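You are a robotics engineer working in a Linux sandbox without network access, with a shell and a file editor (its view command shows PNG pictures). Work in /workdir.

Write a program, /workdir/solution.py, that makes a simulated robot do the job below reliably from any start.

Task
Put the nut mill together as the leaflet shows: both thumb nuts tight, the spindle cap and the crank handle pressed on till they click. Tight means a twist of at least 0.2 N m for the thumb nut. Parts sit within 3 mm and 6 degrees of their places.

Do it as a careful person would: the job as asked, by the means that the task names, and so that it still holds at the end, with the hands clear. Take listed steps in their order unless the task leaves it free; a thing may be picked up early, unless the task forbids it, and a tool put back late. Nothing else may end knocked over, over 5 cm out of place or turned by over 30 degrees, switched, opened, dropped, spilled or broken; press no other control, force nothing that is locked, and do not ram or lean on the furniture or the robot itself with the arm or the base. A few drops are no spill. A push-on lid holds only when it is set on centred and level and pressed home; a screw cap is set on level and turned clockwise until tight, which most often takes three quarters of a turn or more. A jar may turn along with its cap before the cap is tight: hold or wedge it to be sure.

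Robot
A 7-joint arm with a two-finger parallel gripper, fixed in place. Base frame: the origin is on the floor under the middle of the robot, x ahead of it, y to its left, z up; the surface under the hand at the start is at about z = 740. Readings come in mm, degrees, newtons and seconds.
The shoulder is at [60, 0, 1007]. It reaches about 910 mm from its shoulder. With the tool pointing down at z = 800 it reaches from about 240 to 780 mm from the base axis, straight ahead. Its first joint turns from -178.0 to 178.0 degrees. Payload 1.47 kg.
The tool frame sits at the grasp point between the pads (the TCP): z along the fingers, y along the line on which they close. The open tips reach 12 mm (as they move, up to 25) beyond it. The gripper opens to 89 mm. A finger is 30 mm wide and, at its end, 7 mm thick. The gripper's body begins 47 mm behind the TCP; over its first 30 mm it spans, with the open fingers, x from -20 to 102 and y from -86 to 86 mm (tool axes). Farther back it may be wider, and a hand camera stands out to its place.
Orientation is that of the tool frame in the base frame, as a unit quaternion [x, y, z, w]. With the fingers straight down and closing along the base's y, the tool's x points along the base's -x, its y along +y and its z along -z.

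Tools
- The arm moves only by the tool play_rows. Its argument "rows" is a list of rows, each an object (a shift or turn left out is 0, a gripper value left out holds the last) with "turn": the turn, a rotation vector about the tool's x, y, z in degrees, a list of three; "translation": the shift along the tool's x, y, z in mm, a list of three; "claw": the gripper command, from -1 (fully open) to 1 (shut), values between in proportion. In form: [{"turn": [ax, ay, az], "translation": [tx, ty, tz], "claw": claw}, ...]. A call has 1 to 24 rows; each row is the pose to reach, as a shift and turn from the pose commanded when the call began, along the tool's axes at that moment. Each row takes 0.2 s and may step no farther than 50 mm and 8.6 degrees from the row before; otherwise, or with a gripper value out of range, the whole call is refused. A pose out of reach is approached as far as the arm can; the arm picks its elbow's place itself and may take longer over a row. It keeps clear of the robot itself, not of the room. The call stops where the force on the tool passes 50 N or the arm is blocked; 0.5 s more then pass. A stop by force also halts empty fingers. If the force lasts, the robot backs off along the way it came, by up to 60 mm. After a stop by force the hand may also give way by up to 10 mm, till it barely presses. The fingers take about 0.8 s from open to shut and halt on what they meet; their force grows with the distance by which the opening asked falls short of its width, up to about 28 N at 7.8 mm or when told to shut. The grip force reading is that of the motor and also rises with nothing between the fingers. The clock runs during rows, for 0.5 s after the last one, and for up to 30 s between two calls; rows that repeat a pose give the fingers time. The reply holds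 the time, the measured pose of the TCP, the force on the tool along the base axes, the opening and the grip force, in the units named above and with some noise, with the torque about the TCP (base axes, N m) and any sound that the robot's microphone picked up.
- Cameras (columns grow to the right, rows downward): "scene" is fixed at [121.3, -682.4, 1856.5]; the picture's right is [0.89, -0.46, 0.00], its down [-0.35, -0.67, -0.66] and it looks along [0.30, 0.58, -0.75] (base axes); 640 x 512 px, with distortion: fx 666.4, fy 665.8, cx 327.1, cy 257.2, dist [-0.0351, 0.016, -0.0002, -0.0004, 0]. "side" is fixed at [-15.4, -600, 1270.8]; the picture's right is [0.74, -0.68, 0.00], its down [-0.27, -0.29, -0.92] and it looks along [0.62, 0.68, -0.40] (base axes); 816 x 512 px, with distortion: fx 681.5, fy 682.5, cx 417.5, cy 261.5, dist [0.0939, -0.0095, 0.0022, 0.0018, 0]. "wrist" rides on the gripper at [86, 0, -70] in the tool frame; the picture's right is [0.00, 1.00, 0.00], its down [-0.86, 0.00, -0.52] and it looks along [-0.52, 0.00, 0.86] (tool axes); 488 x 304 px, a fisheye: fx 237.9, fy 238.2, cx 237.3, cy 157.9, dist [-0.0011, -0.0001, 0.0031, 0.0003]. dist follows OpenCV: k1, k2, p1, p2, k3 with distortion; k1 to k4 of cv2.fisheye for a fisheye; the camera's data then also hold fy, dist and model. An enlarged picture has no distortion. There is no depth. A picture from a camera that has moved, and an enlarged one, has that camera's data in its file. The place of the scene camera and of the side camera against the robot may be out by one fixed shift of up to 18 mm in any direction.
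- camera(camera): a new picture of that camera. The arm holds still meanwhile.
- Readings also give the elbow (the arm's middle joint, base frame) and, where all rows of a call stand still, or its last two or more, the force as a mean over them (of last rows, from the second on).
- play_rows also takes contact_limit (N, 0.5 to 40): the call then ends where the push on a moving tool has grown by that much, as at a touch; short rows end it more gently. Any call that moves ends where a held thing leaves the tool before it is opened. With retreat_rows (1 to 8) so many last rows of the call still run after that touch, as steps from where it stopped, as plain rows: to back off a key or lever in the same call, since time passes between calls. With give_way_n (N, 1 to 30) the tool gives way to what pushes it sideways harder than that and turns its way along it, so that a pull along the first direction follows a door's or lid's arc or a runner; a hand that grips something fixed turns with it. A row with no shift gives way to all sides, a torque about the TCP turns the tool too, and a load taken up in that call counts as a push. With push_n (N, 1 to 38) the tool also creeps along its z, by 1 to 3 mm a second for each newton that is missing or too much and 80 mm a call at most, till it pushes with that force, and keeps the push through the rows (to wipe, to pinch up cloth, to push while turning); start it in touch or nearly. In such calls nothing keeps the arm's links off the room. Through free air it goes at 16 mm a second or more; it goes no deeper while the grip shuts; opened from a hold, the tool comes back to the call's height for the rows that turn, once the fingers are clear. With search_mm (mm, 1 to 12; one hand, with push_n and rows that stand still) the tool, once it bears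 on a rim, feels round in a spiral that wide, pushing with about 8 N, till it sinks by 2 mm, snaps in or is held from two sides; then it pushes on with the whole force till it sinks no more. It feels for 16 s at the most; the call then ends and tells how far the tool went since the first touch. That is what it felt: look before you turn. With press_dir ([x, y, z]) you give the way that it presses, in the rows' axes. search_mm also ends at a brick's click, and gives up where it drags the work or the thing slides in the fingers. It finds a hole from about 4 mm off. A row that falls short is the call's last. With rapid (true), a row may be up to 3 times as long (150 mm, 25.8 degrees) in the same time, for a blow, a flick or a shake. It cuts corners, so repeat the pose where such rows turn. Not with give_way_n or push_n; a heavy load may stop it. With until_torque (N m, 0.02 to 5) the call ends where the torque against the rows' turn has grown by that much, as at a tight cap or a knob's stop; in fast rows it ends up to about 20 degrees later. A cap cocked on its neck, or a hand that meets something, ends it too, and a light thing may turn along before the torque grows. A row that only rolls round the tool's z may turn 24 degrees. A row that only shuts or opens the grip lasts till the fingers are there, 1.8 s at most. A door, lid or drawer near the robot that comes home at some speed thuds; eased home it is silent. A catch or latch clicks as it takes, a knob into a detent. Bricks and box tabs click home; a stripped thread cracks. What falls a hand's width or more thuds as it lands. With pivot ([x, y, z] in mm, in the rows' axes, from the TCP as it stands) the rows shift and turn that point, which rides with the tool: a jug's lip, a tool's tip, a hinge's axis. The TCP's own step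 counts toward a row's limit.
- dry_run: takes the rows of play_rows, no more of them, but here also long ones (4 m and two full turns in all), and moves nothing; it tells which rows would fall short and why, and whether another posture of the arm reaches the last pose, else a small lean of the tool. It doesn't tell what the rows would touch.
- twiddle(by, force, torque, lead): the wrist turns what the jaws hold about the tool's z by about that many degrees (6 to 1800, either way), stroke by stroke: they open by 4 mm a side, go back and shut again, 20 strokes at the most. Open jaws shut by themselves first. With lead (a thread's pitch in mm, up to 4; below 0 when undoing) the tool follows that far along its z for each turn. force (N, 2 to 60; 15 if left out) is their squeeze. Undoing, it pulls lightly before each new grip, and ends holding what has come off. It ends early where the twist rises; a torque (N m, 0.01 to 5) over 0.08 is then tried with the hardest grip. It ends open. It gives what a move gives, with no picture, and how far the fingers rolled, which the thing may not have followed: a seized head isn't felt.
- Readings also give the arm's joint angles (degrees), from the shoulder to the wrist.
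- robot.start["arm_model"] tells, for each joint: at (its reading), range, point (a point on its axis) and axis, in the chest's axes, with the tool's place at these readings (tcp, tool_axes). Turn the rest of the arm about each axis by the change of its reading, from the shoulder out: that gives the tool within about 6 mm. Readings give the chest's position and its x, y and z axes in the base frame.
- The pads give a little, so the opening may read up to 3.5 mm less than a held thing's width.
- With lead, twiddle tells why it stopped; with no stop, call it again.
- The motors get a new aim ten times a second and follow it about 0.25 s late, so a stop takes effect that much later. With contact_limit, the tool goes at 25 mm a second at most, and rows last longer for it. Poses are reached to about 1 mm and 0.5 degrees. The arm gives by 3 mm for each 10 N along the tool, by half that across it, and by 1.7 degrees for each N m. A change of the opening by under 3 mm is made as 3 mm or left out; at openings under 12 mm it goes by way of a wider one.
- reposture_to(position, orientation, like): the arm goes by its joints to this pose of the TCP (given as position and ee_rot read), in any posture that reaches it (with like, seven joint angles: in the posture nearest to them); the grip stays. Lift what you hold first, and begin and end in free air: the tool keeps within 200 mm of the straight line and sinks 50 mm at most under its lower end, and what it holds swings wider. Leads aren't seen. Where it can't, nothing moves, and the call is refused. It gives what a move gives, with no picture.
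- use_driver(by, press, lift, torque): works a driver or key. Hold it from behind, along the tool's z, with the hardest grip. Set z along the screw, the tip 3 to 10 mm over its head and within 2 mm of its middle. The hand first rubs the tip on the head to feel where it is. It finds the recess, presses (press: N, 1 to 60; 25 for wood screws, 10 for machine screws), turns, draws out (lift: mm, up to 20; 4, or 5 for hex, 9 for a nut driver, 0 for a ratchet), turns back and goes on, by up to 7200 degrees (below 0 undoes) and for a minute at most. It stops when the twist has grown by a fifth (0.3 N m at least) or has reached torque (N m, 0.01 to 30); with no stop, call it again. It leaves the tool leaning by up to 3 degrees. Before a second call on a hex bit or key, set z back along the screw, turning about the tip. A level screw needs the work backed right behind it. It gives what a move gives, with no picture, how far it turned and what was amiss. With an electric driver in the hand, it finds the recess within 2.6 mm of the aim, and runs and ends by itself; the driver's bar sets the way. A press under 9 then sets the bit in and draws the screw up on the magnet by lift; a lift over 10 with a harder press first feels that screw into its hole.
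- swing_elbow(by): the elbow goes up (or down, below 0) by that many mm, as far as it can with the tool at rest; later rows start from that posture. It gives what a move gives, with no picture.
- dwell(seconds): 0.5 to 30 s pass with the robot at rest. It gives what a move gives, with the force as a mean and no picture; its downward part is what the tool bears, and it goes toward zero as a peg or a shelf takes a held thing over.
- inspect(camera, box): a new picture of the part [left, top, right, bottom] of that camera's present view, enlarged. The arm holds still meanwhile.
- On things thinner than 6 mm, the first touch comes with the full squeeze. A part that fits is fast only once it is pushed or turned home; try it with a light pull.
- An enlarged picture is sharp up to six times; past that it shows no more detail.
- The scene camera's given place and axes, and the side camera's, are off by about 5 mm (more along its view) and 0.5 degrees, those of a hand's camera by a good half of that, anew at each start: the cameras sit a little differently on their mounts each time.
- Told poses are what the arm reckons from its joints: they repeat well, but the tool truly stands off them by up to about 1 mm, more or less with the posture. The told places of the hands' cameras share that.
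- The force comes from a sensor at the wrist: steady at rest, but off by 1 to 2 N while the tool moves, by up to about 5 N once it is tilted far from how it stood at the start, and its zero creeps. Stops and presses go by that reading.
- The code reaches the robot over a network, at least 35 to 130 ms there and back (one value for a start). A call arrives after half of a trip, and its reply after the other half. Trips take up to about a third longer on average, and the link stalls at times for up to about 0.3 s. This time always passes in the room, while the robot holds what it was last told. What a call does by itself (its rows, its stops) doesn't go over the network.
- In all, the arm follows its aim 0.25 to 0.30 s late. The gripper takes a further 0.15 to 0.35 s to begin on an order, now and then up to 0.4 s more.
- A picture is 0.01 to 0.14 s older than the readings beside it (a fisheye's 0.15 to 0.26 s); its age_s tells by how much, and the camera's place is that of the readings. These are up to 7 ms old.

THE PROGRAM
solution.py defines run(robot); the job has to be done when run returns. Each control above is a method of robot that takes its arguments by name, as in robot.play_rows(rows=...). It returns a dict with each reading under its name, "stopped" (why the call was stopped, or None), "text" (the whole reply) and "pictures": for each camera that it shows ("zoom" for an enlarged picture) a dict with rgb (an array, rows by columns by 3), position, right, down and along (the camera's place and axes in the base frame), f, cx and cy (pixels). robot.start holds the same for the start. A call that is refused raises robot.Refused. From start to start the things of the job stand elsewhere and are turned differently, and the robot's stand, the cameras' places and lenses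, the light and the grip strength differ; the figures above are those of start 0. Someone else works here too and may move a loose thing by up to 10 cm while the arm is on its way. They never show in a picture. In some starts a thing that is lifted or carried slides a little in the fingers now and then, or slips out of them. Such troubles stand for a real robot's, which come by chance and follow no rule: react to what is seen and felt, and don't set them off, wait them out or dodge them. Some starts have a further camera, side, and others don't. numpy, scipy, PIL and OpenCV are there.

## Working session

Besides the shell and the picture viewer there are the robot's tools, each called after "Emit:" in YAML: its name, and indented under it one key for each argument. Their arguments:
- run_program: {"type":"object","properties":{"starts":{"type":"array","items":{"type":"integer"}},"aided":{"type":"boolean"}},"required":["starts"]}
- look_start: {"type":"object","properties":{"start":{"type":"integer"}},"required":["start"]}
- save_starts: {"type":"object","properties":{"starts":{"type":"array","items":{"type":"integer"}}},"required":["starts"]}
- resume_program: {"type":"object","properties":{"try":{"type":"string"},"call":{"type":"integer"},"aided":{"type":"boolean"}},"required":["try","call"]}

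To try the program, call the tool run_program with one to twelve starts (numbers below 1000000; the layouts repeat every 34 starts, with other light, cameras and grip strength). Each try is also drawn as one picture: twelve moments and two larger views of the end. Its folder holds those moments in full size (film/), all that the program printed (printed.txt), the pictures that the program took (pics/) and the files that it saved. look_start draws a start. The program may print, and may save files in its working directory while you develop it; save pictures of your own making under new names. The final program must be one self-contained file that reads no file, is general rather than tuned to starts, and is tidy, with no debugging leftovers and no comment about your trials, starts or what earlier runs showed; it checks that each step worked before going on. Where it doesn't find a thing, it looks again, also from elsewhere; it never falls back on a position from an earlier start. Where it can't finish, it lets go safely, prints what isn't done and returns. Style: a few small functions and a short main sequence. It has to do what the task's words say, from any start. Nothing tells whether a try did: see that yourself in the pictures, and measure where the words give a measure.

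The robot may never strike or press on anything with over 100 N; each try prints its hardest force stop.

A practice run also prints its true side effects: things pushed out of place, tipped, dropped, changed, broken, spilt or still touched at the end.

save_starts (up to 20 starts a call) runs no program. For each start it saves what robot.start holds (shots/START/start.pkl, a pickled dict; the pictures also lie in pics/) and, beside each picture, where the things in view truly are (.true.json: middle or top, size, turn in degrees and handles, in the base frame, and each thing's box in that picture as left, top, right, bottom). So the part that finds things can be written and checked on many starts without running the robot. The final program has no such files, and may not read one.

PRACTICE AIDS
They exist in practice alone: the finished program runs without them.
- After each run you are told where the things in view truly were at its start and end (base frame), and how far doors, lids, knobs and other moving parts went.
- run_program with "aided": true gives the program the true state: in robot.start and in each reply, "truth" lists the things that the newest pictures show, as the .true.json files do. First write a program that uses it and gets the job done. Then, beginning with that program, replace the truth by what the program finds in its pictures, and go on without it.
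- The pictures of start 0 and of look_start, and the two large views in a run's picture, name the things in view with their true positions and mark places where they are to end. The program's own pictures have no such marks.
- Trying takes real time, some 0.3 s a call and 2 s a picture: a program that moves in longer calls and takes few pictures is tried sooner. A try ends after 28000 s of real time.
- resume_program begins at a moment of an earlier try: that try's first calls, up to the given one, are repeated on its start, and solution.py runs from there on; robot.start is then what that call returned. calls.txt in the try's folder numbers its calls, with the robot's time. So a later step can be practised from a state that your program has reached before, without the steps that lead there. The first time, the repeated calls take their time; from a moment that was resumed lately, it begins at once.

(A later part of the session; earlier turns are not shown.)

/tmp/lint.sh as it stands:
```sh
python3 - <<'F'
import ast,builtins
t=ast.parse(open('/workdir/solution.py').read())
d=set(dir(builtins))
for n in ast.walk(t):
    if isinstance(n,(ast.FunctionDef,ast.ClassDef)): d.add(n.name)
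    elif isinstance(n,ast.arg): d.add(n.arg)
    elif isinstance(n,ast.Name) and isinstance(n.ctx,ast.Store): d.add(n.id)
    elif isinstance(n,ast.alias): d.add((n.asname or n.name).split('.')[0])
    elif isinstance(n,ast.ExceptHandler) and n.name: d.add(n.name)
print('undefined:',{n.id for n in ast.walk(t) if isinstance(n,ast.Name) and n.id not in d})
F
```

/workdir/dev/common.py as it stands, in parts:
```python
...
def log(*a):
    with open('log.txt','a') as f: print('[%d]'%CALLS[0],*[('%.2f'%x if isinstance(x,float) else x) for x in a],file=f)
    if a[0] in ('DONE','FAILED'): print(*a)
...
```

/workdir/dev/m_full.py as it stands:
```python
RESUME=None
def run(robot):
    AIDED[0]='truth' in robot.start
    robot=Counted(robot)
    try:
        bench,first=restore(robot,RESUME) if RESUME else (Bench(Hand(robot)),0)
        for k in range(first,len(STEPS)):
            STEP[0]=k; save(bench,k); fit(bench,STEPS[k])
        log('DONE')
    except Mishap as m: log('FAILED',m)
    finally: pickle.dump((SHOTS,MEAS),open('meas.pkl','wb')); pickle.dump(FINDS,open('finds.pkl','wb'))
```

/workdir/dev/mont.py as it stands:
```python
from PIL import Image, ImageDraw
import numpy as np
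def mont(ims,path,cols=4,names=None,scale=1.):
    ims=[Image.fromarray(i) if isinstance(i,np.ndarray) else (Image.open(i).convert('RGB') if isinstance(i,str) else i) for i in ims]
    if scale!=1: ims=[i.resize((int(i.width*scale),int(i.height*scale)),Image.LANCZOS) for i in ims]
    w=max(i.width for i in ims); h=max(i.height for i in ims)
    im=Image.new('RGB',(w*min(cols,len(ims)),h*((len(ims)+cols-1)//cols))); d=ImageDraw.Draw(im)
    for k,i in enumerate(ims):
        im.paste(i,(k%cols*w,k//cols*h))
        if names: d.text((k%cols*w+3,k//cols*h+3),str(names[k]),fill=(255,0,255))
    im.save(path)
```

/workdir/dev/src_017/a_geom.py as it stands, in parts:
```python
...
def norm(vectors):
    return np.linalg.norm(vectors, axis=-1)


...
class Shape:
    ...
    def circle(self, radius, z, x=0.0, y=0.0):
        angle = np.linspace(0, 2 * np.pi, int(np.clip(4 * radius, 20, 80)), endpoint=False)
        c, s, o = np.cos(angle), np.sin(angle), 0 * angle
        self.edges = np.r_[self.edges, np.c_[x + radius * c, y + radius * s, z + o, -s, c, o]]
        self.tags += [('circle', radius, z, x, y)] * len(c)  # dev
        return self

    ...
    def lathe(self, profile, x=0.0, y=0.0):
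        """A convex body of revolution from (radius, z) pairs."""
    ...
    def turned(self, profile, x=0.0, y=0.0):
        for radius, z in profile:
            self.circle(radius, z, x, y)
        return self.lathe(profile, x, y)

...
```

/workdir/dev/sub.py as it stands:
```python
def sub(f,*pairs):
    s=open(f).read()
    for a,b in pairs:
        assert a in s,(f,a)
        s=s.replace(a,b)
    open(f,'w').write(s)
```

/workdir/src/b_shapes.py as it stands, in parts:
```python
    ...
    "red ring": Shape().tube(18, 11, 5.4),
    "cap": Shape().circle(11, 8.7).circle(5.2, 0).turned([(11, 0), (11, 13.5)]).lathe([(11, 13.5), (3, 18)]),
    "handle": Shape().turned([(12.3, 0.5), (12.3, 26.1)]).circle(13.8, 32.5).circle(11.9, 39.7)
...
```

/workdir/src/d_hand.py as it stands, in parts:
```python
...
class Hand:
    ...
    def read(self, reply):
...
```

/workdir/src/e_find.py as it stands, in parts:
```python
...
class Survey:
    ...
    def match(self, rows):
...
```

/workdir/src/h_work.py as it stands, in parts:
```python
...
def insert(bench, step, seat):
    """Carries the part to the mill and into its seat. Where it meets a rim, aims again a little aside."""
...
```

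View /tmp/a.png

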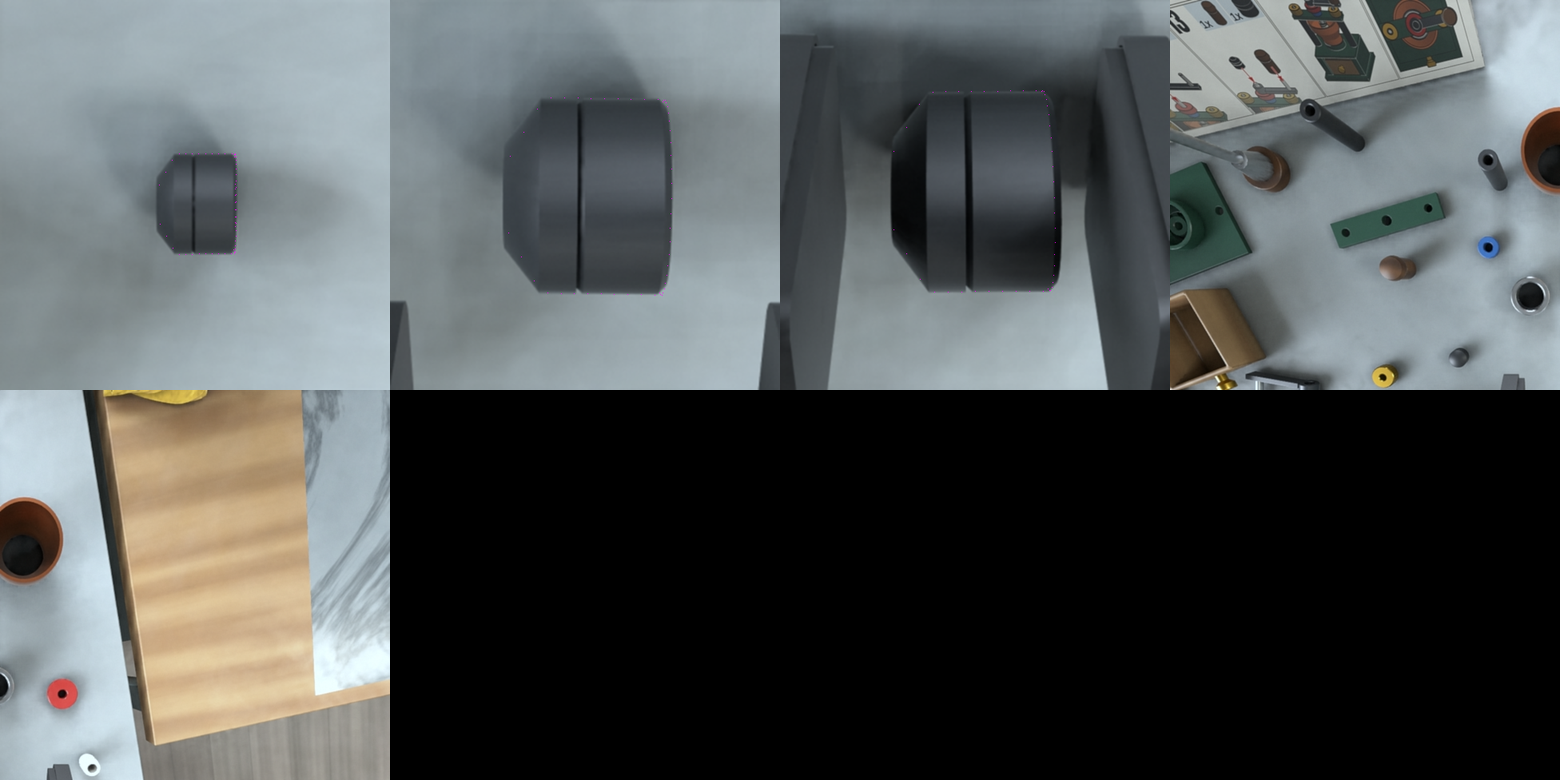

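```bash
cd /workdir; python3 - <<'E'
import re,glob
import numpy as np
good=[];bad=[]
for f in glob.glob('runs/01[5-9]*/log.txt')+glob.glob('runs/02*/log.txt'):
    L=open(f).read().split('\n')
    for i,l in enumerate(L):
        m=re.match(r'\[(\d+)\]    see (.*?) (-?\d\.\d+) (\d\.\d+) d.*err \[(.*?)\]',l)
        if not m: continue
        if L[i-1].startswith('[%s]    see'%m[1]) or L[i+1].startswith('[%s]    see'%m[1]): continue
        e=np.linalg.norm([float(x) for x in m[5].split()])
        (good if e<5 else bad).append((float(m[3]),float(m[4]),m[2],f[5:-8],m[1],round(e)))
print(len(good),sorted(good)[:25]); print(len(bad),sorted(bad)[::-1][:25])
E
```

```text
1663 [(0.0, 0.0, 'auger', '021_start9', '304', 2), (0.0, 0.0, 'cap', '020_start6', '436', 2), (0.0, 0.0, 'cap', '021_start6', '63', 1), (0.0, 0.0, 'cap', '022_start6', '63', 1), (0.0, 0.0, 'cap', '022_start9', '241', 3), (0.0, 0.0, 'collar', '017_start15', '439', 2), (0.0, 0.0, 'collar', '017_start15', '463', 2), (0.0, 0.0, 'collar', '017_start15', '487', 2), (0.0, 0.0, 'collar', '017_start15', '511', 2), (0.0, 0.0, 'collar', '017_start15', '535', 2), (0.0, 0.0, 'collar', '017_start15', '559', 2), (0.0, 0.0, 'collar', '017_start15', '583', 2), (0.0, 0.0, 'collar', '020_start9', '196', 1), (0.0, 0.0, 'nut', '021_start1', '242', 2), (0.0, 0.0, 'sleeve', '020_start1', '115', 1), (0.23, 0.27, 'cap', '022_start1', '154', 2), (0.28, 0.5, 'spindle', '019_start4', '637', 5), (0.3, 0.48, 'spindle', '019_start4', '324', 5), (0.31, 0.54, 'spindle', '019_start4', '597', 5), (0.33, 0.36, 'cap', '021_start1', '263', 1), (0.35, 0.4, 'cap', '020_start9', '232', 0), (0.37, 0.96, 'cap', '022_start1', '196', 1), (0.38, 0.89, 'auger', '020_start0', '139', 1), (0.4, 0.58, 'burr ring', '021_start0', '100', 4), (0.41, 0.69, 'crank',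 '022_start9', '62', 1)]
49 [(0.86, 0.97, 'hopper', '022_start9', '161', 8), (0.85, 0.79, 'hopper', '022_start6', '146', 7), (0.8, 0.86, 'nut', '021_start1', '248', 9), (0.8, 0.72, 'hopper', '022_start6', '148', 7), (0.79, 0.82, 'hopper', '022_start9', '138', 8), (0.79, 0.81, 'cap', '022_start9', '247', 5), (0.79, 0.77, 'hopper', '022_start9', '159', 9), (0.78, 0.81, 'hopper', '022_start9', '142', 8), (0.78, 0.77, 'cup', '019_start4', '89', 6), (0.78, 0.5, 'sleeve', '021_start9', '148', 5), (0.77, 0.66, 'hopper', '022_start9', '165', 8), (0.74, 0.6, 'hopper', '022_start6', '152', 7), (0.73, 0.88, 'hopper', '022_start9', '136', 8), (0.65, 0.73, 'spindle', '021_start3', '347', 6), (0.62, 0.55, 'hopper', '021_start9', '368', 7), (0.62, 0.49, 'hopper', '021_start9', '366', 6), (0.62, 0.44, 'hopper', '021_start9', '372', 11), (0.6, 0.56, 'spindle', '021_start3', '343', 5), (0.5, 0.78, 'spindle', '021_start6', '310', 6), (0.49, 0.77, 'spindle', '021_start6', '316', 6), (0.47, 0.51, 'burr ring', '021_start0', '98', 7), (0.46, 0.45, 'spindle', '021_start3', '341', 5), (0.44, 0.31, 'burr ring', '021_start3', '200', 6), (0.43, 0.28, 'burr ring', '017_start3', '121', 7), (0.41, 0.7, 'spindle', '021_start6', '312', 6)]
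```

```bash
cd /workdir; python3 - <<'E'
import sys; sys.path.insert(0,'dev')
from sub import sub
sub('src/b_shapes.py',('.circle(5.2, 0).turned([(11, 0), (11, 13.5)]).lathe([(11, 13.5), (3, 18)])','.circle(5.2, 0.6).turned([(11, 0.6), (11, 13.5)]).lathe([(11, 13.5), (4, 18)])'))
E
rm -rf dev/src_023; cp -r src dev/src_023; bash dev/build.sh dev/common.py dev/m_full.py; bash dev/lint.sh
```

```text
undefined: set()
```

Emit:
run_program:
  starts: [34,35,36,37,38,39,40,41,42,43,44,45]
  aided: true

```text
start 34: the program ran to its end; ended at 1140 s after 553 calls; force stops 0; side effects: none; picture: runs/023_start34/film.png
truly, at the start (base frame, mm): nut mill base middle [516.0, 129.0, 825.0], turned -91.0 degrees; meal cup middle [450.0, 320.0, 764.0], turned -72.0 degrees; mill deck middle [675.0, 301.0, 750.0], turned -90.0 degrees; burr ring middle [389.0, 82.0, 754.0], turned -139.0 degrees; burr spindle middle [718.0, 194.0, 813.0], turned -88.0 degrees; feed auger middle [547.0, -166.0, 756.0], turned -84.0 degrees; copper hopper middle [736.0, -177.0, 766.0], turned -127.0 degrees; spacer sleeve middle [658.0, -84.0, 777.0], turned -66.0 degrees; spacer sleeve middle [726.0, -26.0, 777.0], turned -116.0 degrees; mill bridge middle [673.0, 80.0, 744.0], turned -85.0 degrees; blue thrust collar middle [452.0, -71.0, 746.0], turned 178.0 degrees; red setting ring middle [602.0, -61.0, 745.0], turned 143.0 degrees; mill crank middle [530.0, -25.0, 756.0], turned 83.0 degrees; thumb nut middle [424.0, -23.0, 747.0], turned 171.0 degrees; thumb nut middle [385.0, 150.0, 747.0], turned 12.0 degrees; spindle cap middle [673.0, -25.0, 749.0], turned 26.0 degrees
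truly, at the end (base frame, mm): nut mill base middle [517.0, 129.0, 825.0], turned -91.0 degrees; meal cup middle [505.0, 129.0, 776.0], turned -91.0 degrees; mill deck middle [517.0, 129.0, 816.0], turned -91.0 degrees; burr ring middle [517.0, 130.0, 826.0], turned -139.0 degrees; burr spindle middle [517.0, 129.0, 874.0], turned -91.0 degrees; feed auger middle [516.0, 130.0, 857.0], turned -61.0 degrees; copper hopper middle [517.0, 129.0, 853.0], turned -82.0 degrees; spacer sleeve middle [516.0, 79.0, 849.0], turned -8.0 degrees; spacer sleeve middle [518.0, 179.0, 849.0], turned 2.0 degrees; mill bridge middle [517.0, 129.0, 890.0], turned -91.0 degrees; blue thrust collar middle [517.0, 129.0, 900.0], turned -152.0 degrees; red setting ring middle [517.0, 129.0, 912.0], turned -158.0 degrees; mill crank middle [517.0, 96.0, 932.0], turned -91.0 degrees; thumb nut middle [516.0, 79.0, 901.0], turned -113.0 degrees; thumb nut middle [517.0, 179.0, 901.0], turned 22.0 degrees; spindle cap middle [517.0, 129.0, 943.0], turned 39.0 degrees
DONE

start 35: the program ran to its end; ended at 1231 s after 577 calls; force stops 0; side effects: none; picture: runs/023_start35/film.png
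truly, at the start (base frame, mm): nut mill base middle [438.0, 68.0, 825.0], turned 107.0 degrees; meal cup middle [648.0, 264.0, 764.0], turned -82.0 degrees; mill deck middle [785.0, 252.0, 750.0], turned -83.0 degrees; burr ring middle [619.0, -122.0, 754.0], turned 4.0 degrees; burr spindle middle [819.0, 133.0, 813.0], turned -87.0 degrees; feed auger middle [501.0, -212.0, 756.0], turned -140.0 degrees; copper hopper middle [751.0, -184.0, 766.0], turned -86.0 degrees; spacer sleeve middle [826.0, 28.0, 777.0], turned -99.0 degrees; spacer sleeve middle [751.0, -116.0, 777.0], turned -84.0 degrees; mill bridge middle [738.0, 19.0, 744.0], turned 93.0 degrees; blue thrust collar middle [684.0, -87.0, 746.0], turned -73.0 degrees; red setting ring middle [592.0, -197.0, 745.0], turned -143.0 degrees; mill crank middle [494.0, -79.0, 756.0], turned -61.0 degrees; thumb nut middle [513.0, 229.0, 747.0], turned 50.0 degrees; thumb nut middle [563.0, 79.0, 747.0], turned -73.0 degrees; spindle cap middle [565.0, -17.0, 749.0], turned 170.0 degrees
truly, at the end (base frame, mm): nut mill base middle [438.0, 68.0, 825.0], turned 107.0 degrees; meal cup middle [449.0, 72.0, 776.0], turned 107.0 degrees; mill deck middle [438.0, 68.0, 816.0], turned -72.0 degrees; burr ring middle [438.0, 68.0, 826.0], turned -54.0 degrees; burr spindle middle [438.0, 68.0, 874.0], turned -79.0 degrees; feed auger middle [438.0, 68.0, 857.0], turned -97.0 degrees; copper hopper middle [438.0, 69.0, 853.0], turned -99.0 degrees; spacer sleeve middle [424.0, 116.0, 849.0], turned -157.0 degrees; spacer sleeve middle [453.0, 21.0, 849.0], turned -37.0 degrees; mill bridge middle [439.0, 69.0, 890.0], turned 107.0 degrees; blue thrust collar middle [438.0, 69.0, 900.0], turned -147.0 degrees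; red setting ring middle [438.0, 69.0, 912.0], turned -169.0 degrees; mill crank middle [428.0, 100.0, 932.0], turned 109.0 degrees; thumb nut middle [453.0, 20.0, 901.0], turned -79.0 degrees; thumb nut middle [423.0, 116.0, 901.0], turned 172.0 degrees; spindle cap middle [439.0, 69.0, 943.0], turned -167.0 degrees
DONE

start 36: the program ran to its end; ended at 1141 s after 564 calls; force stops 0; side effects: none; picture: runs/023_start36/film.png
truly, at the start (base frame, mm): nut mill base middle [596.0, 113.0, 825.0], turned -2.0 degrees; meal cup middle [424.0, 324.0, 764.0], turned -49.0 degrees; mill deck middle [651.0, 329.0, 750.0], turned -99.0 degrees; burr ring middle [395.0, 78.0, 754.0], turned -85.0 degrees; burr spindle middle [767.0, 263.0, 813.0], turned -92.0 degrees; feed auger middle [603.0, -46.0, 756.0], turned 71.0 degrees; copper hopper middle [700.0, -56.0, 766.0], turned 12.0 degrees; spacer sleeve middle [746.0, 122.0, 777.0], turned -107.0 degrees; spacer sleeve middle [741.0, 29.0, 777.0], turned -85.0 degrees; mill bridge middle [700.0, 124.0, 744.0], turned -85.0 degrees; blue thrust collar middle [337.0, -9.0, 746.0], turned -167.0 degrees; red setting ring middle [610.0, -110.0, 745.0], turned 109.0 degrees; mill crank middle [522.0, -93.0, 756.0], turned 75.0 degrees; thumb nut middle [448.0, 147.0, 747.0], turned -44.0 degrees; thumb nut middle [541.0, 331.0, 747.0], turned 12.0 degrees; spindle cap middle [552.0, 231.0, 749.0], turned 58.0 degrees
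truly, at the end (base frame, mm): nut mill base middle [596.0, 113.0, 825.0], turned -2.0 degrees; meal cup middle [596.0, 102.0, 776.0], turned -2.0 degrees; mill deck middle [595.0, 113.0, 816.0], turned 179.0 degrees; burr ring middle [595.0, 114.0, 826.0], turned -86.0 degrees; burr spindle middle [595.0, 114.0, 874.0], turned -113.0 degrees; feed auger middle [596.0, 114.0, 857.0], turned 90.0 degrees; copper hopper middle [595.0, 115.0, 853.0], turned 25.0 degrees; spacer sleeve middle [545.0, 115.0, 849.0], turned -154.0 degrees; spacer sleeve middle [645.0, 112.0, 849.0], turned -57.0 degrees; mill bridge middle [595.0, 113.0, 890.0], turned 179.0 degrees; blue thrust collar middle [596.0, 114.0, 900.0], turned -167.0 degrees; red setting ring middle [596.0, 114.0, 912.0], turned 138.0 degrees; mill crank middle [629.0, 114.0, 932.0], turned 0.0 degrees; thumb nut middle [646.0, 112.0, 901.0], turned -120.0 degrees; thumb nut middle [546.0, 115.0, 901.0], turned -49.0 degrees; spindle cap middle [596.0, 114.0, 943.0], turned -7.0 degrees
DONE

start 37: the program ran to its end; ended at 1169 s after 579 calls; force stops 0; side effects: none; picture: runs/023_start37/film.png
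truly, at the start (base frame, mm): nut mill base middle [530.0, 110.0, 825.0], turned -90.0 degrees; meal cup middle [437.0, 267.0, 764.0], turned -2.0 degrees; mill deck middle [669.0, 300.0, 750.0], turned -92.0 degrees; burr ring middle [598.0, -164.0, 754.0], turned -146.0 degrees; burr spindle middle [726.0, 189.0, 813.0], turned -87.0 degrees; feed auger middle [613.0, -106.0, 756.0], turned 172.0 degrees; copper hopper middle [706.0, -184.0, 766.0], turned 20.0 degrees; spacer sleeve middle [722.0, 105.0, 777.0], turned -89.0 degrees; spacer sleeve middle [607.0, -60.0, 777.0], turned -95.0 degrees; mill bridge middle [372.0, -39.0, 744.0], turned -93.0 degrees; blue thrust collar middle [547.0, -51.0, 746.0], turned -154.0 degrees; red setting ring middle [669.0, 90.0, 745.0], turned -141.0 degrees; mill crank middle [467.0, -38.0, 756.0], turned -44.0 degrees; thumb nut middle [340.0, 73.0, 747.0], turned -170.0 degrees; thumb nut middle [628.0, 167.0, 747.0], turned -3.0 degrees; spindle cap middle [417.0, 118.0, 749.0], turned -139.0 degrees
truly, at the end (base frame, mm): nut mill base middle [530.0, 110.0, 825.0], turned -90.0 degrees; meal cup middle [517.0, 111.0, 776.0], turned -90.0 degrees; mill deck middle [529.0, 110.0, 816.0], turned -90.0 degrees; burr ring middle [528.0, 109.0, 826.0], turned -26.0 degrees; burr spindle middle [529.0, 110.0, 874.0], turned -92.0 degrees; feed auger middle [529.0, 110.0, 857.0], turned 117.0 degrees; copper hopper middle [528.0, 109.0, 853.0], turned 80.0 degrees; spacer sleeve middle [529.0, 60.0, 849.0], turned -74.0 degrees; spacer sleeve middle [529.0, 160.0, 849.0], turned -37.0 degrees; mill bridge middle [529.0, 110.0, 890.0], turned 90.0 degrees; blue thrust collar middle [529.0, 110.0, 900.0], turned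 -66.0 degrees; red setting ring middle [529.0, 109.0, 912.0], turned -98.0 degrees; mill crank middle [529.0, 76.0, 932.0], turned -90.0 degrees; thumb nut middle [530.0, 60.0, 901.0], turned -137.0 degrees; thumb nut middle [530.0, 160.0, 901.0], turned 58.0 degrees; spindle cap middle [530.0, 109.0, 943.0], turned 81.0 degrees
the nut has moved; looking again
DONE

start 38: the program ran to its end; ended at 1149 s after 576 calls; force stops 0; side effects: none; picture: runs/023_start38/film.png
truly, at the start (base frame, mm): nut mill base middle [530.0, 60.0, 825.0], turned -90.0 degrees; meal cup middle [345.0, 183.0, 764.0], turned -33.0 degrees; mill deck middle [664.0, 256.0, 750.0], turned -100.0 degrees; burr ring middle [374.0, -23.0, 754.0], turned 45.0 degrees; burr spindle middle [715.0, 89.0, 813.0], turned -90.0 degrees; feed auger middle [677.0, -121.0, 756.0], turned 55.0 degrees; copper hopper middle [731.0, -224.0, 766.0], turned -127.0 degrees; spacer sleeve middle [692.0, -33.0, 777.0], turned -78.0 degrees; spacer sleeve middle [736.0, -121.0, 777.0], turned -71.0 degrees; mill bridge middle [651.0, 73.0, 744.0], turned -93.0 degrees; blue thrust collar middle [449.0, -212.0, 746.0], turned 92.0 degrees; red setting ring middle [291.0, -185.0, 745.0], turned -60.0 degrees; mill crank middle [614.0, -178.0, 756.0], turned -1.0 degrees; thumb nut middle [500.0, 250.0, 747.0], turned -51.0 degrees; thumb nut middle [565.0, -46.0, 747.0], turned 149.0 degrees; spindle cap middle [491.0, -243.0, 749.0], turned -22.0 degrees
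truly, at the end (base frame, mm): nut mill base middle [530.0, 60.0, 825.0], turned -90.0 degrees; meal cup middle [519.0, 60.0, 776.0], turned -90.0 degrees; mill deck middle [530.0, 59.0, 816.0], turned -90.0 degrees; burr ring middle [531.0, 60.0, 826.0], turned 90.0 degrees; burr spindle middle [530.0, 60.0, 874.0], turned -90.0 degrees; feed auger middle [530.0, 59.0, 857.0], turned 145.0 degrees; copper hopper middle [531.0, 59.0, 853.0], turned -66.0 degrees; spacer sleeve middle [529.0, 110.0, 849.0], turned -17.0 degrees; spacer sleeve middle [530.0, 10.0, 849.0], turned 34.0 degrees; mill bridge middle [530.0, 59.0, 890.0], turned 91.0 degrees; blue thrust collar middle [530.0, 59.0, 900.0], turned -148.0 degrees; red setting ring middle [530.0, 59.0, 912.0], turned 29.0 degrees; mill crank middle [530.0, 26.0, 932.0], turned -90.0 degrees; thumb nut middle [530.0, 110.0, 901.0], turned -19.0 degrees; thumb nut middle [530.0, 10.0, 901.0], turned -57.0 degrees; spindle cap middle [530.0, 59.0, 943.0], turned 25.0 degrees
the auger has moved; looking again
DONE

start 39: the program ran to its end; ended at 1738 s after 751 calls; force stops 0; side effects: none; picture: runs/023_start39/film.png
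truly, at the start (base frame, mm): nut mill base middle [533.0, 9.0, 825.0], turned -91.0 degrees; meal cup middle [446.0, 181.0, 764.0], turned -101.0 degrees; mill deck middle [686.0, 188.0, 750.0], turned -93.0 degrees; burr ring middle [406.0, -264.0, 754.0], turned -150.0 degrees; burr spindle middle [683.0, 77.0, 813.0], turned -89.0 degrees; feed auger middle [613.0, -173.0, 756.0], turned 90.0 degrees; copper hopper middle [741.0, -276.0, 766.0], turned -38.0 degrees; spacer sleeve middle [714.0, -21.0, 777.0], turned -88.0 degrees; spacer sleeve middle [726.0, -187.0, 777.0], turned -110.0 degrees; mill bridge middle [640.0, -74.0, 744.0], turned -86.0 degrees; blue thrust collar middle [346.0, -22.0, 746.0], turned -27.0 degrees; red setting ring middle [495.0, -194.0, 745.0], turned -91.0 degrees; mill crank middle [543.0, -128.0, 756.0], turned -92.0 degrees; thumb nut middle [465.0, -92.0, 747.0], turned 168.0 degrees; thumb nut middle [346.0, 41.0, 747.0], turned -115.0 degrees; spindle cap middle [588.0, 141.0, 749.0], turned -6.0 degrees
truly, at the end (base frame, mm): nut mill base middle [533.0, 9.0, 825.0], turned -91.0 degrees; meal cup middle [522.0, 9.0, 776.0], turned -91.0 degrees; mill deck middle [533.0, 9.0, 816.0], turned -91.0 degrees; burr ring middle [533.0, 9.0, 826.0], turned -77.0 degrees; burr spindle middle [532.0, 9.0, 874.0], turned -89.0 degrees; feed auger middle [533.0, 9.0, 857.0], turned -165.0 degrees; copper hopper middle [532.0, 9.0, 853.0], turned 18.0 degrees; spacer sleeve middle [533.0, 59.0, 849.0], turned 17.0 degrees; spacer sleeve middle [531.0, -41.0, 849.0], turned -110.0 degrees; mill bridge middle [533.0, 9.0, 890.0], turned 90.0 degrees; blue thrust collar middle [532.0, 9.0, 900.0], turned 93.0 degrees; red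 setting ring middle [532.0, 9.0, 911.0], turned -46.0 degrees; mill crank middle [508.0, -131.0, 749.0], turned -92.0 degrees; thumb nut middle [533.0, 59.0, 901.0], turned -27.0 degrees; thumb nut middle [532.0, -41.0, 901.0], turned 11.0 degrees; spindle cap middle [588.0, 141.0, 749.0], turned -6.0 degrees
the part has slipped out of the fingers; looking again
the part has slipped out of the fingers; looking again
the part has slipped out of the fingers; looking again
the crank cannot be gripped where it is; looking again
the crank cannot be gripped where it is; looking again
the crank cannot be gripped where it is; looking again
the crank cannot be gripped where it is; looking again
the crank cannot be gripped where it is; looking again
the crank cannot be gripped where it is; looking again
the crank cannot be gripped where it is; looking again
FAILED the crank could not be fitted

start 40: the program ran to its end; ended at 1185 s after 606 calls; force stops 0; side effects: none; picture: runs/023_start40/film.png
truly, at the start (base frame, mm): nut mill base middle [593.0, 10.0, 825.0], turned -97.0 degrees; meal cup middle [575.0, 258.0, 764.0], turned -91.0 degrees; mill deck middle [738.0, 246.0, 750.0], turned -98.0 degrees; burr ring middle [700.0, -121.0, 754.0], turned 103.0 degrees; burr spindle middle [668.0, 135.0, 813.0], turned -127.0 degrees; feed auger middle [619.0, -107.0, 756.0], turned -162.0 degrees; copper hopper middle [784.0, -219.0, 766.0], turned -150.0 degrees; spacer sleeve middle [779.0, -6.0, 777.0], turned -72.0 degrees; spacer sleeve middle [696.0, -34.0, 777.0], turned -73.0 degrees; mill bridge middle [758.0, 98.0, 744.0], turned -71.0 degrees; blue thrust collar middle [461.0, 149.0, 746.0], turned -179.0 degrees; red setting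 ring middle [491.0, -207.0, 745.0], turned -174.0 degrees; mill crank middle [470.0, 5.0, 756.0], turned -57.0 degrees; thumb nut middle [390.0, 110.0, 747.0], turned 11.0 degrees; thumb nut middle [571.0, 125.0, 747.0], turned 152.0 degrees; spindle cap middle [587.0, -190.0, 749.0], turned -35.0 degrees
truly, at the end (base frame, mm): nut mill base middle [593.0, 10.0, 825.0], turned -97.0 degrees; meal cup middle [582.0, 12.0, 776.0], turned -97.0 degrees; mill deck middle [594.0, 10.0, 816.0], turned -97.0 degrees; burr ring middle [594.0, 10.0, 826.0], turned -159.0 degrees; burr spindle middle [594.0, 10.0, 874.0], turned -159.0 degrees; feed auger middle [594.0, 11.0, 857.0], turned 122.0 degrees; copper hopper middle [593.0, 11.0, 853.0], turned -95.0 degrees; spacer sleeve middle [587.0, -39.0, 849.0], turned 26.0 degrees; spacer sleeve middle [600.0, 59.0, 849.0], turned -5.0 degrees; mill bridge middle [594.0, 10.0, 890.0], turned 83.0 degrees; blue thrust collar middle [595.0, 10.0, 900.0], turned -112.0 degrees; red setting ring middle [595.0, 9.0, 912.0], turned -94.0 degrees; mill crank middle [590.0, -23.0, 932.0], turned -99.0 degrees; thumb nut middle [600.0, 60.0, 901.0], turned 54.0 degrees; thumb nut middle [587.0, -39.0, 901.0], turned 129.0 degrees; spindle cap middle [595.0, 9.0, 943.0], turned -22.0 degrees
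the part has slipped out of the fingers; looking again
the part has slipped out of the fingers; looking again
DONE

start 41: the program ran to its end; ended at 1143 s after 551 calls; force stops 0; side effects: none; picture: runs/023_start41/film.png
truly, at the start (base frame, mm): nut mill base middle [574.0, 91.0, 825.0], turned -86.0 degrees; meal cup middle [544.0, 309.0, 764.0], turned -83.0 degrees; mill deck middle [712.0, 298.0, 750.0], turned 3.0 degrees; burr ring middle [411.0, 70.0, 754.0], turned -34.0 degrees; burr spindle middle [775.0, 130.0, 813.0], turned -83.0 degrees; feed auger middle [546.0, -126.0, 756.0], turned -168.0 degrees; copper hopper middle [756.0, -149.0, 766.0], turned -76.0 degrees; spacer sleeve middle [766.0, 69.0, 777.0], turned -77.0 degrees; spacer sleeve middle [741.0, -36.0, 777.0], turned -119.0 degrees; mill bridge middle [693.0, 125.0, 744.0], turned -91.0 degrees; blue thrust collar middle [452.0, -31.0, 746.0], turned -114.0 degrees; red setting ring middle [668.0, -186.0, 745.0], turned 114.0 degrees; mill crank middle [567.0, -63.0, 756.0], turned 160.0 degrees; thumb nut middle [399.0, 244.0, 747.0], turned 81.0 degrees; thumb nut middle [558.0, 219.0, 747.0], turned 171.0 degrees; spindle cap middle [464.0, -80.0, 749.0], turned 164.0 degrees
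truly, at the end (base frame, mm): nut mill base middle [574.0, 91.0, 825.0], turned -86.0 degrees; meal cup middle [563.0, 90.0, 776.0], turned -86.0 degrees; mill deck middle [575.0, 92.0, 816.0], turned -86.0 degrees; burr ring middle [575.0, 92.0, 826.0], turned -14.0 degrees; burr spindle middle [575.0, 92.0, 874.0], turned -86.0 degrees; feed auger middle [575.0, 92.0, 857.0], turned -122.0 degrees; copper hopper middle [575.0, 92.0, 853.0], turned -10.0 degrees; spacer sleeve middle [578.0, 42.0, 849.0], turned -178.0 degrees; spacer sleeve middle [571.0, 141.0, 849.0], turned -54.0 degrees; mill bridge middle [575.0, 91.0, 890.0], turned 94.0 degrees; blue thrust collar middle [575.0, 92.0, 900.0], turned 43.0 degrees; red setting ring middle [575.0, 91.0, 912.0], turned -164.0 degrees; mill crank middle [577.0, 58.0, 932.0], turned -86.0 degrees; thumb nut middle [578.0, 41.0, 901.0], turned -62.0 degrees; thumb nut middle [570.0, 141.0, 901.0], turned -80.0 degrees; spindle cap middle [575.0, 91.0, 943.0], turned -154.0 degrees
DONE

start 42: the program ran to its end; ended at 1364 s after 707 calls; force stops 0; side effects: none; picture: runs/023_start42/film.png
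truly, at the start (base frame, mm): nut mill base middle [564.0, -27.0, 825.0], turned -141.0 degrees; meal cup middle [720.0, 20.0, 764.0], turned 29.0 degrees; mill deck middle [847.0, -137.0, 750.0], turned -133.0 degrees; burr ring middle [561.0, -372.0, 754.0], turned 1.0 degrees; burr spindle middle [746.0, -322.0, 813.0], turned -121.0 degrees; feed auger middle [544.0, -172.0, 756.0], turned 172.0 degrees; copper hopper middle [537.0, -495.0, 766.0], turned 3.0 degrees; spacer sleeve middle [721.0, -385.0, 777.0], turned -132.0 degrees; spacer sleeve middle [690.0, -292.0, 777.0], turned -151.0 degrees; mill bridge middle [599.0, -245.0, 744.0], turned -103.0 degrees; blue thrust collar middle [375.0, -209.0, 746.0], turned 112.0 degrees; red setting ring middle [610.0, -429.0, 745.0], turned 24.0 degrees; mill crank middle [414.0, -414.0, 756.0], turned 108.0 degrees; thumb nut middle [445.0, -179.0, 747.0], turned -26.0 degrees; thumb nut middle [477.0, -234.0, 747.0], turned -116.0 degrees; spindle cap middle [720.0, -122.0, 749.0], turned -22.0 degrees
truly, at the end (base frame, mm): nut mill base middle [564.0, -27.0, 825.0], turned -141.0 degrees; meal cup middle [557.0, -19.0, 776.0], turned -141.0 degrees; mill deck middle [565.0, -28.0, 816.0], turned -141.0 degrees; burr ring middle [565.0, -28.0, 826.0], turned 10.0 degrees; burr spindle middle [565.0, -28.0, 874.0], turned -68.0 degrees; feed auger middle [564.0, -28.0, 857.0], turned 153.0 degrees; copper hopper middle [565.0, -28.0, 853.0], turned 43.0 degrees; spacer sleeve middle [525.0, -59.0, 849.0], turned -79.0 degrees; spacer sleeve middle [604.0, 4.0, 849.0], turned -112.0 degrees; mill bridge middle [564.0, -28.0, 890.0], turned 39.0 degrees; blue thrust collar middle [564.0, -29.0, 900.0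], turned 174.0 degrees; red setting ring middle [564.0, -29.0, 912.0], turned 8.0 degrees; mill crank middle [539.0, -50.0, 932.0], turned -141.0 degrees; thumb nut middle [525.0, -59.0, 901.0], turned -1.0 degrees; thumb nut middle [603.0, 4.0, 901.0], turned -59.0 degrees; spindle cap middle [564.0, -29.0, 943.0], turned -74.0 degrees
the part has slipped out of the fingers; looking again
the part has slipped out of the fingers; looking again
the part has slipped out of the fingers; looking again
the part has slipped out of the fingers; looking again
DONE

start 43: the program ran to its end; ended at 1175 s after 573 calls; force stops 0; side effects: none; picture: runs/023_start43/film.png
truly, at the start (base frame, mm): nut mill base middle [577.0, 153.0, 825.0], turned -89.0 degrees; meal cup middle [575.0, 365.0, 764.0], turned -85.0 degrees; mill deck middle [723.0, 357.0, 750.0], turned -93.0 degrees; burr ring middle [541.0, 270.0, 754.0], turned -109.0 degrees; burr spindle middle [764.0, 222.0, 813.0], turned -94.0 degrees; feed auger middle [458.0, 57.0, 756.0], turned -109.0 degrees; copper hopper middle [578.0, -32.0, 766.0], turned 116.0 degrees; spacer sleeve middle [778.0, 121.0, 777.0], turned -74.0 degrees; spacer sleeve middle [690.0, -50.0, 777.0], turned -57.0 degrees; mill bridge middle [725.0, 99.0, 744.0], turned -84.0 degrees; blue thrust collar middle [665.0, 45.0, 746.0], turned 60.0 degrees; red setting ring middle [673.0, -130.0, 745.0], turned -37.0 degrees; mill crank middle [439.0, 129.0, 756.0], turned -31.0 degrees; thumb nut middle [477.0, 297.0, 747.0], turned -60.0 degrees; thumb nut middle [695.0, 207.0, 747.0], turned 37.0 degrees; spindle cap middle [385.0, 60.0, 749.0], turned -19.0 degrees
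truly, at the end (base frame, mm): nut mill base middle [577.0, 153.0, 825.0], turned -89.0 degrees; meal cup middle [565.0, 152.0, 776.0], turned -89.0 degrees; mill deck middle [578.0, 153.0, 816.0], turned 91.0 degrees; burr ring middle [578.0, 154.0, 826.0], turned -138.0 degrees; burr spindle middle [578.0, 153.0, 874.0], turned -119.0 degrees; feed auger middle [578.0, 153.0, 857.0], turned -96.0 degrees; copper hopper middle [578.0, 153.0, 853.0], turned 163.0 degrees; spacer sleeve middle [578.0, 102.0, 849.0], turned -43.0 degrees; spacer sleeve middle [576.0, 203.0, 849.0], turned 4.0 degrees; mill bridge middle [577.0, 153.0, 890.0], turned -88.0 degrees; blue thrust collar middle [578.0, 153.0, 900.0], turned -178.0 degrees; red setting ring middle [578.0, 152.0, 912.0], turned 36.0 degrees; mill crank middle [579.0, 119.0, 932.0], turned -89.0 degrees; thumb nut middle [576.0, 203.0, 901.0], turned -27.0 degrees; thumb nut middle [578.0, 103.0, 901.0], turned 85.0 degrees; spindle cap middle [578.0, 152.0, 943.0], turned -28.0 degrees
DONE

start 44: the program ran to its end; ended at 757 s after 426 calls; force stops 0; side effects: none; picture: runs/023_start44/film.png
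truly, at the start (base frame, mm): nut mill base middle [527.0, 128.0, 825.0], turned -94.0 degrees; meal cup middle [376.0, 256.0, 764.0], turned 145.0 degrees; mill deck middle [626.0, 290.0, 750.0], turned -84.0 degrees; burr ring middle [376.0, -56.0, 754.0], turned 106.0 degrees; burr spindle middle [711.0, 176.0, 813.0], turned -79.0 degrees; feed auger middle [544.0, 31.0, 756.0], turned -8.0 degrees; copper hopper middle [661.0, -119.0, 766.0], turned -100.0 degrees; spacer sleeve middle [702.0, 46.0, 777.0], turned -77.0 degrees; spacer sleeve middle [714.0, -17.0, 777.0], turned -111.0 degrees; mill bridge middle [390.0, 93.0, 744.0], turned 64.0 degrees; blue thrust collar middle [746.0, -202.0, 746.0], turned -143.0 degrees; red setting ring middle [542.0, -54.0, 745.0], turned 49.0 degrees; mill crank middle [580.0, -140.0, 756.0], turned 81.0 degrees; thumb nut middle [630.0, 181.0, 747.0], turned -110.0 degrees; thumb nut middle [719.0, 102.0, 747.0], turned 167.0 degrees; spindle cap middle [362.0, -156.0, 749.0], turned 5.0 degrees
truly, at the end (base frame, mm): nut mill base middle [527.0, 128.0, 825.0], turned -94.0 degrees; meal cup middle [516.0, 128.0, 776.0], turned -94.0 degrees; mill deck middle [528.0, 128.0, 816.0], turned -93.0 degrees; burr ring middle [528.0, 128.0, 826.0], turned 163.0 degrees; burr spindle middle [528.0, 128.0, 874.0], turned -27.0 degrees; feed auger middle [528.0, 128.0, 857.0], turned -59.0 degrees; copper hopper middle [661.0, -20.0, 766.0], turned 94.0 degrees; spacer sleeve middle [524.0, 78.0, 849.0], turned 21.0 degrees; spacer sleeve middle [530.0, 178.0, 849.0], turned -10.0 degrees; mill bridge middle [390.0, 93.0, 744.0], turned 64.0 degrees; blue thrust collar middle [746.0, -202.0, 746.0], turned -143.0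 degrees; red setting ring middle [542.0, -54.0, 745.0], turned 49.0 degrees; mill crank middle [580.0, -140.0, 756.0], turned 81.0 degrees; thumb nut middle [630.0, 181.0, 747.0], turned -110.0 degrees; thumb nut middle [719.0, 102.0, 747.0], turned 167.0 degrees; spindle cap middle [362.0, -156.0, 749.0], turned 5.0 degrees
the part has slipped out of the fingers; looking again
the hopper cannot be gripped where it is; looking again
the hopper cannot be gripped where it is; looking again
the hopper cannot be gripped where it is; looking again
the hopper cannot be gripped where it is; looking again
the hopper cannot be gripped where it is; looking again
the hopper cannot be gripped where it is; looking again
the hopper cannot be gripped where it is; looking again
FAILED the hopper could not be fitted

start 45: the program ran to its end; ended at 1167 s after 576 calls; force stops 0; side effects: none; picture: runs/023_start45/film.png
truly, at the start (base frame, mm): nut mill base middle [574.0, 161.0, 825.0], turned 80.0 degrees; meal cup middle [558.0, 373.0, 764.0], turned -95.0 degrees; mill deck middle [726.0, 355.0, 750.0], turned 115.0 degrees; burr ring middle [396.0, 93.0, 754.0], turned 157.0 degrees; burr spindle middle [761.0, 236.0, 813.0], turned -91.0 degrees; feed auger middle [446.0, -45.0, 756.0], turned 58.0 degrees; copper hopper middle [719.0, -53.0, 766.0], turned 116.0 degrees; spacer sleeve middle [754.0, 70.0, 777.0], turned -106.0 degrees; spacer sleeve middle [773.0, 32.0, 777.0], turned -90.0 degrees; mill bridge middle [698.0, 92.0, 744.0], turned -76.0 degrees; blue thrust collar middle [512.0, -72.0, 746.0], turned 75.0 degrees; red setting ring middle [498.0, 41.0, 745.0], turned -43.0 degrees; mill crank middle [605.0, -108.0,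 756.0], turned 7.0 degrees; thumb nut middle [463.0, 186.0, 747.0], turned 3.0 degrees; thumb nut middle [465.0, 275.0, 747.0], turned 34.0 degrees; spindle cap middle [505.0, -14.0, 749.0], turned -169.0 degrees
truly, at the end (base frame, mm): nut mill base middle [574.0, 161.0, 825.0], turned 80.0 degrees; meal cup middle [585.0, 159.0, 776.0], turned 80.0 degrees; mill deck middle [573.0, 161.0, 816.0], turned 81.0 degrees; burr ring middle [574.0, 162.0, 826.0], turned 178.0 degrees; burr spindle middle [574.0, 161.0, 874.0], turned -99.0 degrees; feed auger middle [573.0, 160.0, 857.0], turned 79.0 degrees; copper hopper middle [574.0, 160.0, 853.0], turned 153.0 degrees; spacer sleeve middle [582.0, 210.0, 849.0], turned -86.0 degrees; spacer sleeve middle [565.0, 112.0, 849.0], turned 19.0 degrees; mill bridge middle [574.0, 161.0, 890.0], turned 80.0 degrees; blue thrust collar middle [574.0, 161.0, 900.0], turned -144.0 degrees; red setting ring middle [574.0, 161.0, 912.0], turned 97.0 degrees; mill crank middle [580.0, 193.0, 932.0], turned 81.0 degrees; thumb nut middle [582.0, 210.0, 901.0], turned -110.0 degrees; thumb nut middle [565.0, 112.0, 901.0], turned 87.0 degrees; spindle cap middle [574.0, 161.0, 943.0], turned -148.0 degrees
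DONE
```

```bash
cd /workdir; for n in 37 38 39 40 42 44; do echo == $n; awk '/=== step/{s=$4} /MISHAP|FAILED|regrip|drag/{print "step",s, substr($0,1,170)}' runs/023_start$n/log.txt | head -9; done; grep -A6 "slipped" runs/023_start39/log.txt | tail -9 | cut -c1-200;  grep -A6 "slipped" runs/023_start44/log.txt | cut -c1-200
```

```text
== 37
step 10 [364] MISHAP the nut has moved False hand at [  36.53 -188.71   64.3 ] TRUE [ -31. -176.    0.] tilt 0 yaw -79.0
== 38
step 4 [181] MISHAP the auger has moved False hand at [179.6  146.94  82.3 ] TRUE [142. 212.   0.] tilt 0 yaw 141.0
== 39
step 10 [388] MISHAP the part has slipped out of the fingers False hand at [ -30.86 -186.78  158.5 ] TRUE [  -3.4 -150.1    0. ] tilt 180 yaw -28.0
step 10 [418] MISHAP the part has slipped out of the fingers False hand at [  -4.04 -149.8   150.8 ] TRUE [  15.2 -128.8    0. ] tilt 1 yaw -95.0
step 13 [542] MISHAP the part has slipped out of the fingers False hand at [136.95   9.9  105.8 ] TRUE [107.7 -22.   -4. ] tilt 90 yaw -1.0
step 13 [617] MISHAP the crank cannot be gripped where it is False hand at [  0.05   0.22 360.1 ] TRUE [107.7 -22.   -4. ] tilt 90 yaw -1.0
step 13 [637] MISHAP the crank cannot be gripped where it is False hand at [ -0.34  -0.28 359.8 ] TRUE [107.7 -22.   -4. ] tilt 90 yaw -1.0
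step 13 [655] MISHAP the crank cannot be gripped where it is False hand at [ 71.97 -62.15 285.1 ] TRUE [107.7 -22.   -4. ] tilt 90 yaw -1.0
step 13 [676] MISHAP the crank cannot be gripped where it is False hand at [ -0.34  -0.18 359.9 ] TRUE [107.7 -22.   -4. ] tilt 90 yaw -1.0
step 13 [694] MISHAP the crank cannot be gripped where it is False hand at [ 73.07 -61.84 285.2 ] TRUE [107.7 -22.   -4. ] tilt 90 yaw -1.0
step 13 [713] MISHAP the crank cannot be gripped where it is False hand at [ 72.47 -61.65 284.4 ] TRUE [107.7 -22.   -4. ] tilt 90 yaw -1.0
== 40
step 8 [301] MISHAP the part has slipped out of the fingers False hand at [-97.47 117.97 254.  ] TRUE [-103.5  137.4    0. ] tilt 0 yaw 26.0
step 10 [390] MISHAP the part has slipped out of the fingers False hand at [-112.38  -36.02  151.5 ] TRUE [-50.5   0.9 154. ] tilt 0 yaw 151.0
== 42
step 1 [92] regrip deck 8.27 [ -9.14 859.31 774.61  -3.5   22.  ] [-32.17 585.83 774.61   2.17  22.  ]
step 12 [451] MISHAP the part has slipped out of the fingers False hand at [225.25 315.47 247.1 ] TRUE [213.9 332.5   0. ] tilt 0 yaw 140.0
step 12 [481] MISHAP the part has slipped out of the fingers False hand at [215.85 332.23 174.3 ] TRUE [242.1 354.6   0. ] tilt 180 yaw 121.0
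step 12 [514] MISHAP the part has slipped out of the fingers False hand at [ 82.52 153.43 265.9 ] TRUE [ 99.8 186.8   0. ] tilt 180 yaw 126.0
step 15 [648] MISHAP the part has slipped out of the fingers False hand at [ -4.8  181.86 162.2 ] 
== 44
step 7 [274] MISHAP the part has slipped out of the fingers False hand at [240.85 147.62 205.1 ] TRUE [138.3 144.    0. ] tilt 180 yaw -172.0
step 7 [294] MISHAP the hopper cannot be gripped where it is False hand at [ 66.79  86.51 284.9 ] TRUE [138.3 144.    0. ] tilt 180 yaw -172.0
step 7 [313] MISHAP the hopper cannot be gripped where it is False hand at [ 66.85  85.51 285.8 ] TRUE [138.3 144.    0. ] tilt 180 yaw -172.0
step 7 [332] MISHAP the hopper cannot be gripped where it is False hand at [ 66.84  85.71 285.2 ] TRUE [138.3 144.    0. ] tilt 180 yaw -172.0
step 7 [351] MISHAP the hopper cannot be gripped where it is False hand at [ 68.12  85.99 285.4 ] TRUE [138.3 144.    0. ] tilt 180 yaw -172.0
step 7 [370] MISHAP the hopper cannot be gripped where it is False hand at [ 66.61  86.2  285.1 ] TRUE [138.3 144.    0. ] tilt 180 yaw -172.0
step 7 [389] MISHAP the hopper cannot be gripped where it is False hand at [ 66.61  86.2  285.6 ] TRUE [138.3 144.    0. ] tilt 180 yaw -172.0
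step 7 [408] MISHAP the hopper cannot be gripped where it is False hand at [ 66.72  85.91 285.3 ] TRUE [138.3 144.    0. ] tilt 180 yaw -172.0
step 7 [426] FAILED the hopper could not be fitted
[444]       feel False left [-0.25  0.15 -0.05] f [-0.82  0.51  0.93] 38.70
--
[542] MISHAP the part has slipped out of the fingers False hand at [136.95   9.9  105.8 ] TRUE [107.7 -22.   -4. ] tilt 90 yaw -1.0
[557] find crank | 0.43 0.03 [655. 386.] 176 | 0.42 0.00 [ 508. -132.] 178 | 0.40 0.05 [650. 382.] 169 | 0.40 0.00 [ 519. -128.] up
[561] find None | 0.14 0.01 [658. 388.] 179 | 0.13 0.00 [658. 386.] -177 | 0.09 0.03 [656. 399.] 170 | 0.04 0.01 [656. 357.] -10
[610] find crank | 0.38 0.00 [ 508. -128.] 178 | 0.37 0.00 [ 508. -132.] 178 | 0.33 0.00 [ 518. -130.] 165 | 0.27 0.00 [ 518. -130.] 164
[614] find crank | 0.39 0.00 [ 520. -130.] 176 | 0.39 0.00 [ 520. -133.] 176 | 0.37 0.00 [ 508. -132.] 179 | 0.36 0.00 [ 508. -129.] 179
[614] UNTWIST [31.7, -22.5, -32.6, 127.8, -19.1, 65.0, 42.8]
[617] MISHAP the crank cannot be gripped where it is False hand at [  0.05   0.22 360.1 ] TRUE [107.7 -22.   -4. ] tilt 90 yaw -1.0
[274] MISHAP the part has slipped out of the fingers False hand at [240.85 147.62 205.1 ] TRUE [138.3 144.    0. ] tilt 180 yaw -172.0
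[289] find hopper | 0.78 0.10 [662. -19.] 0 | 0.78 0.10 [662. -19.] 0 | 0.47 0.01 [656. -21.] 7 | 0.46 0.02 [656. -21.] -2
[293] find hopper | 0.73 0.07 [662. -20.] -1 | 0.73 0.07 [662. -20.] -1 | 0.45 0.03 [658. -20.] 9 | 0.41 0.06 [658. -20.] 0
[294] MISHAP the hopper cannot be gripped where it is False hand at [ 66.79  86.51 284.9 ] TRUE [138.3 144.    0. ] tilt 180 yaw -172.0
[308] find hopper | 0.89 0.00 [662. -19.] 0 | 0.89 0.00 [662. -19.] 0 | 0.60 0.00 [666. -20.] 2 | 0.53 0.00 [656. -19.] -9
[312] find hopper | 0.78 0.07 [662. -20.] 0 | 0.78 0.07 [662. -20.] 0 | 0.46 0.02 [664. -18.] 2 | 0.39 0.07 [658. -19.] -7
[313] MISHAP the hopper cannot be gripped where it is False hand at [ 66.85  85.51 285.8 ] TRUE [138.3 144.    0. ] tilt 180 yaw -172.0
```

```bash
cd /workdir; python3 - <<'E'
import sys,glob; sys.path.insert(0,'/workdir/dev')
from mont import *
def pick(d,kind,lo,hi,k=1):
    f=[x for x in sorted(glob.glob(f'/workdir/runs/{d}/o*_{kind}.png')) if lo<=int(x.split('/o')[-1][:3])<=hi]; return f[k]
F=[pick('023_start42','red_ring',430,451),pick('023_start42','red_ring',482,514),pick('023_start39','nut',370,388),pick('023_start39','nut',389,418),
pick('017_start8','collar',400,423),pick('017_start8','collar',424,470),pick('021_start9','burr_ring',164,182),pick('021_start9','burr_ring',200,220),pick('021_start9','burr_ring',221,244),pick('021_start0','burr_ring',96,117),pick('021_start9','auger',245,262),pick('021_start9','auger',282,302)]
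mont(F,'/tmp/a.png',cols=4,scale=.8,names=['red up','red flipped','nut up','nut flipped','collar up','collar flipped','burr up','burr lying','burr lying','burr lying','auger up','auger lying'])
E
```

```text
(no output)
```

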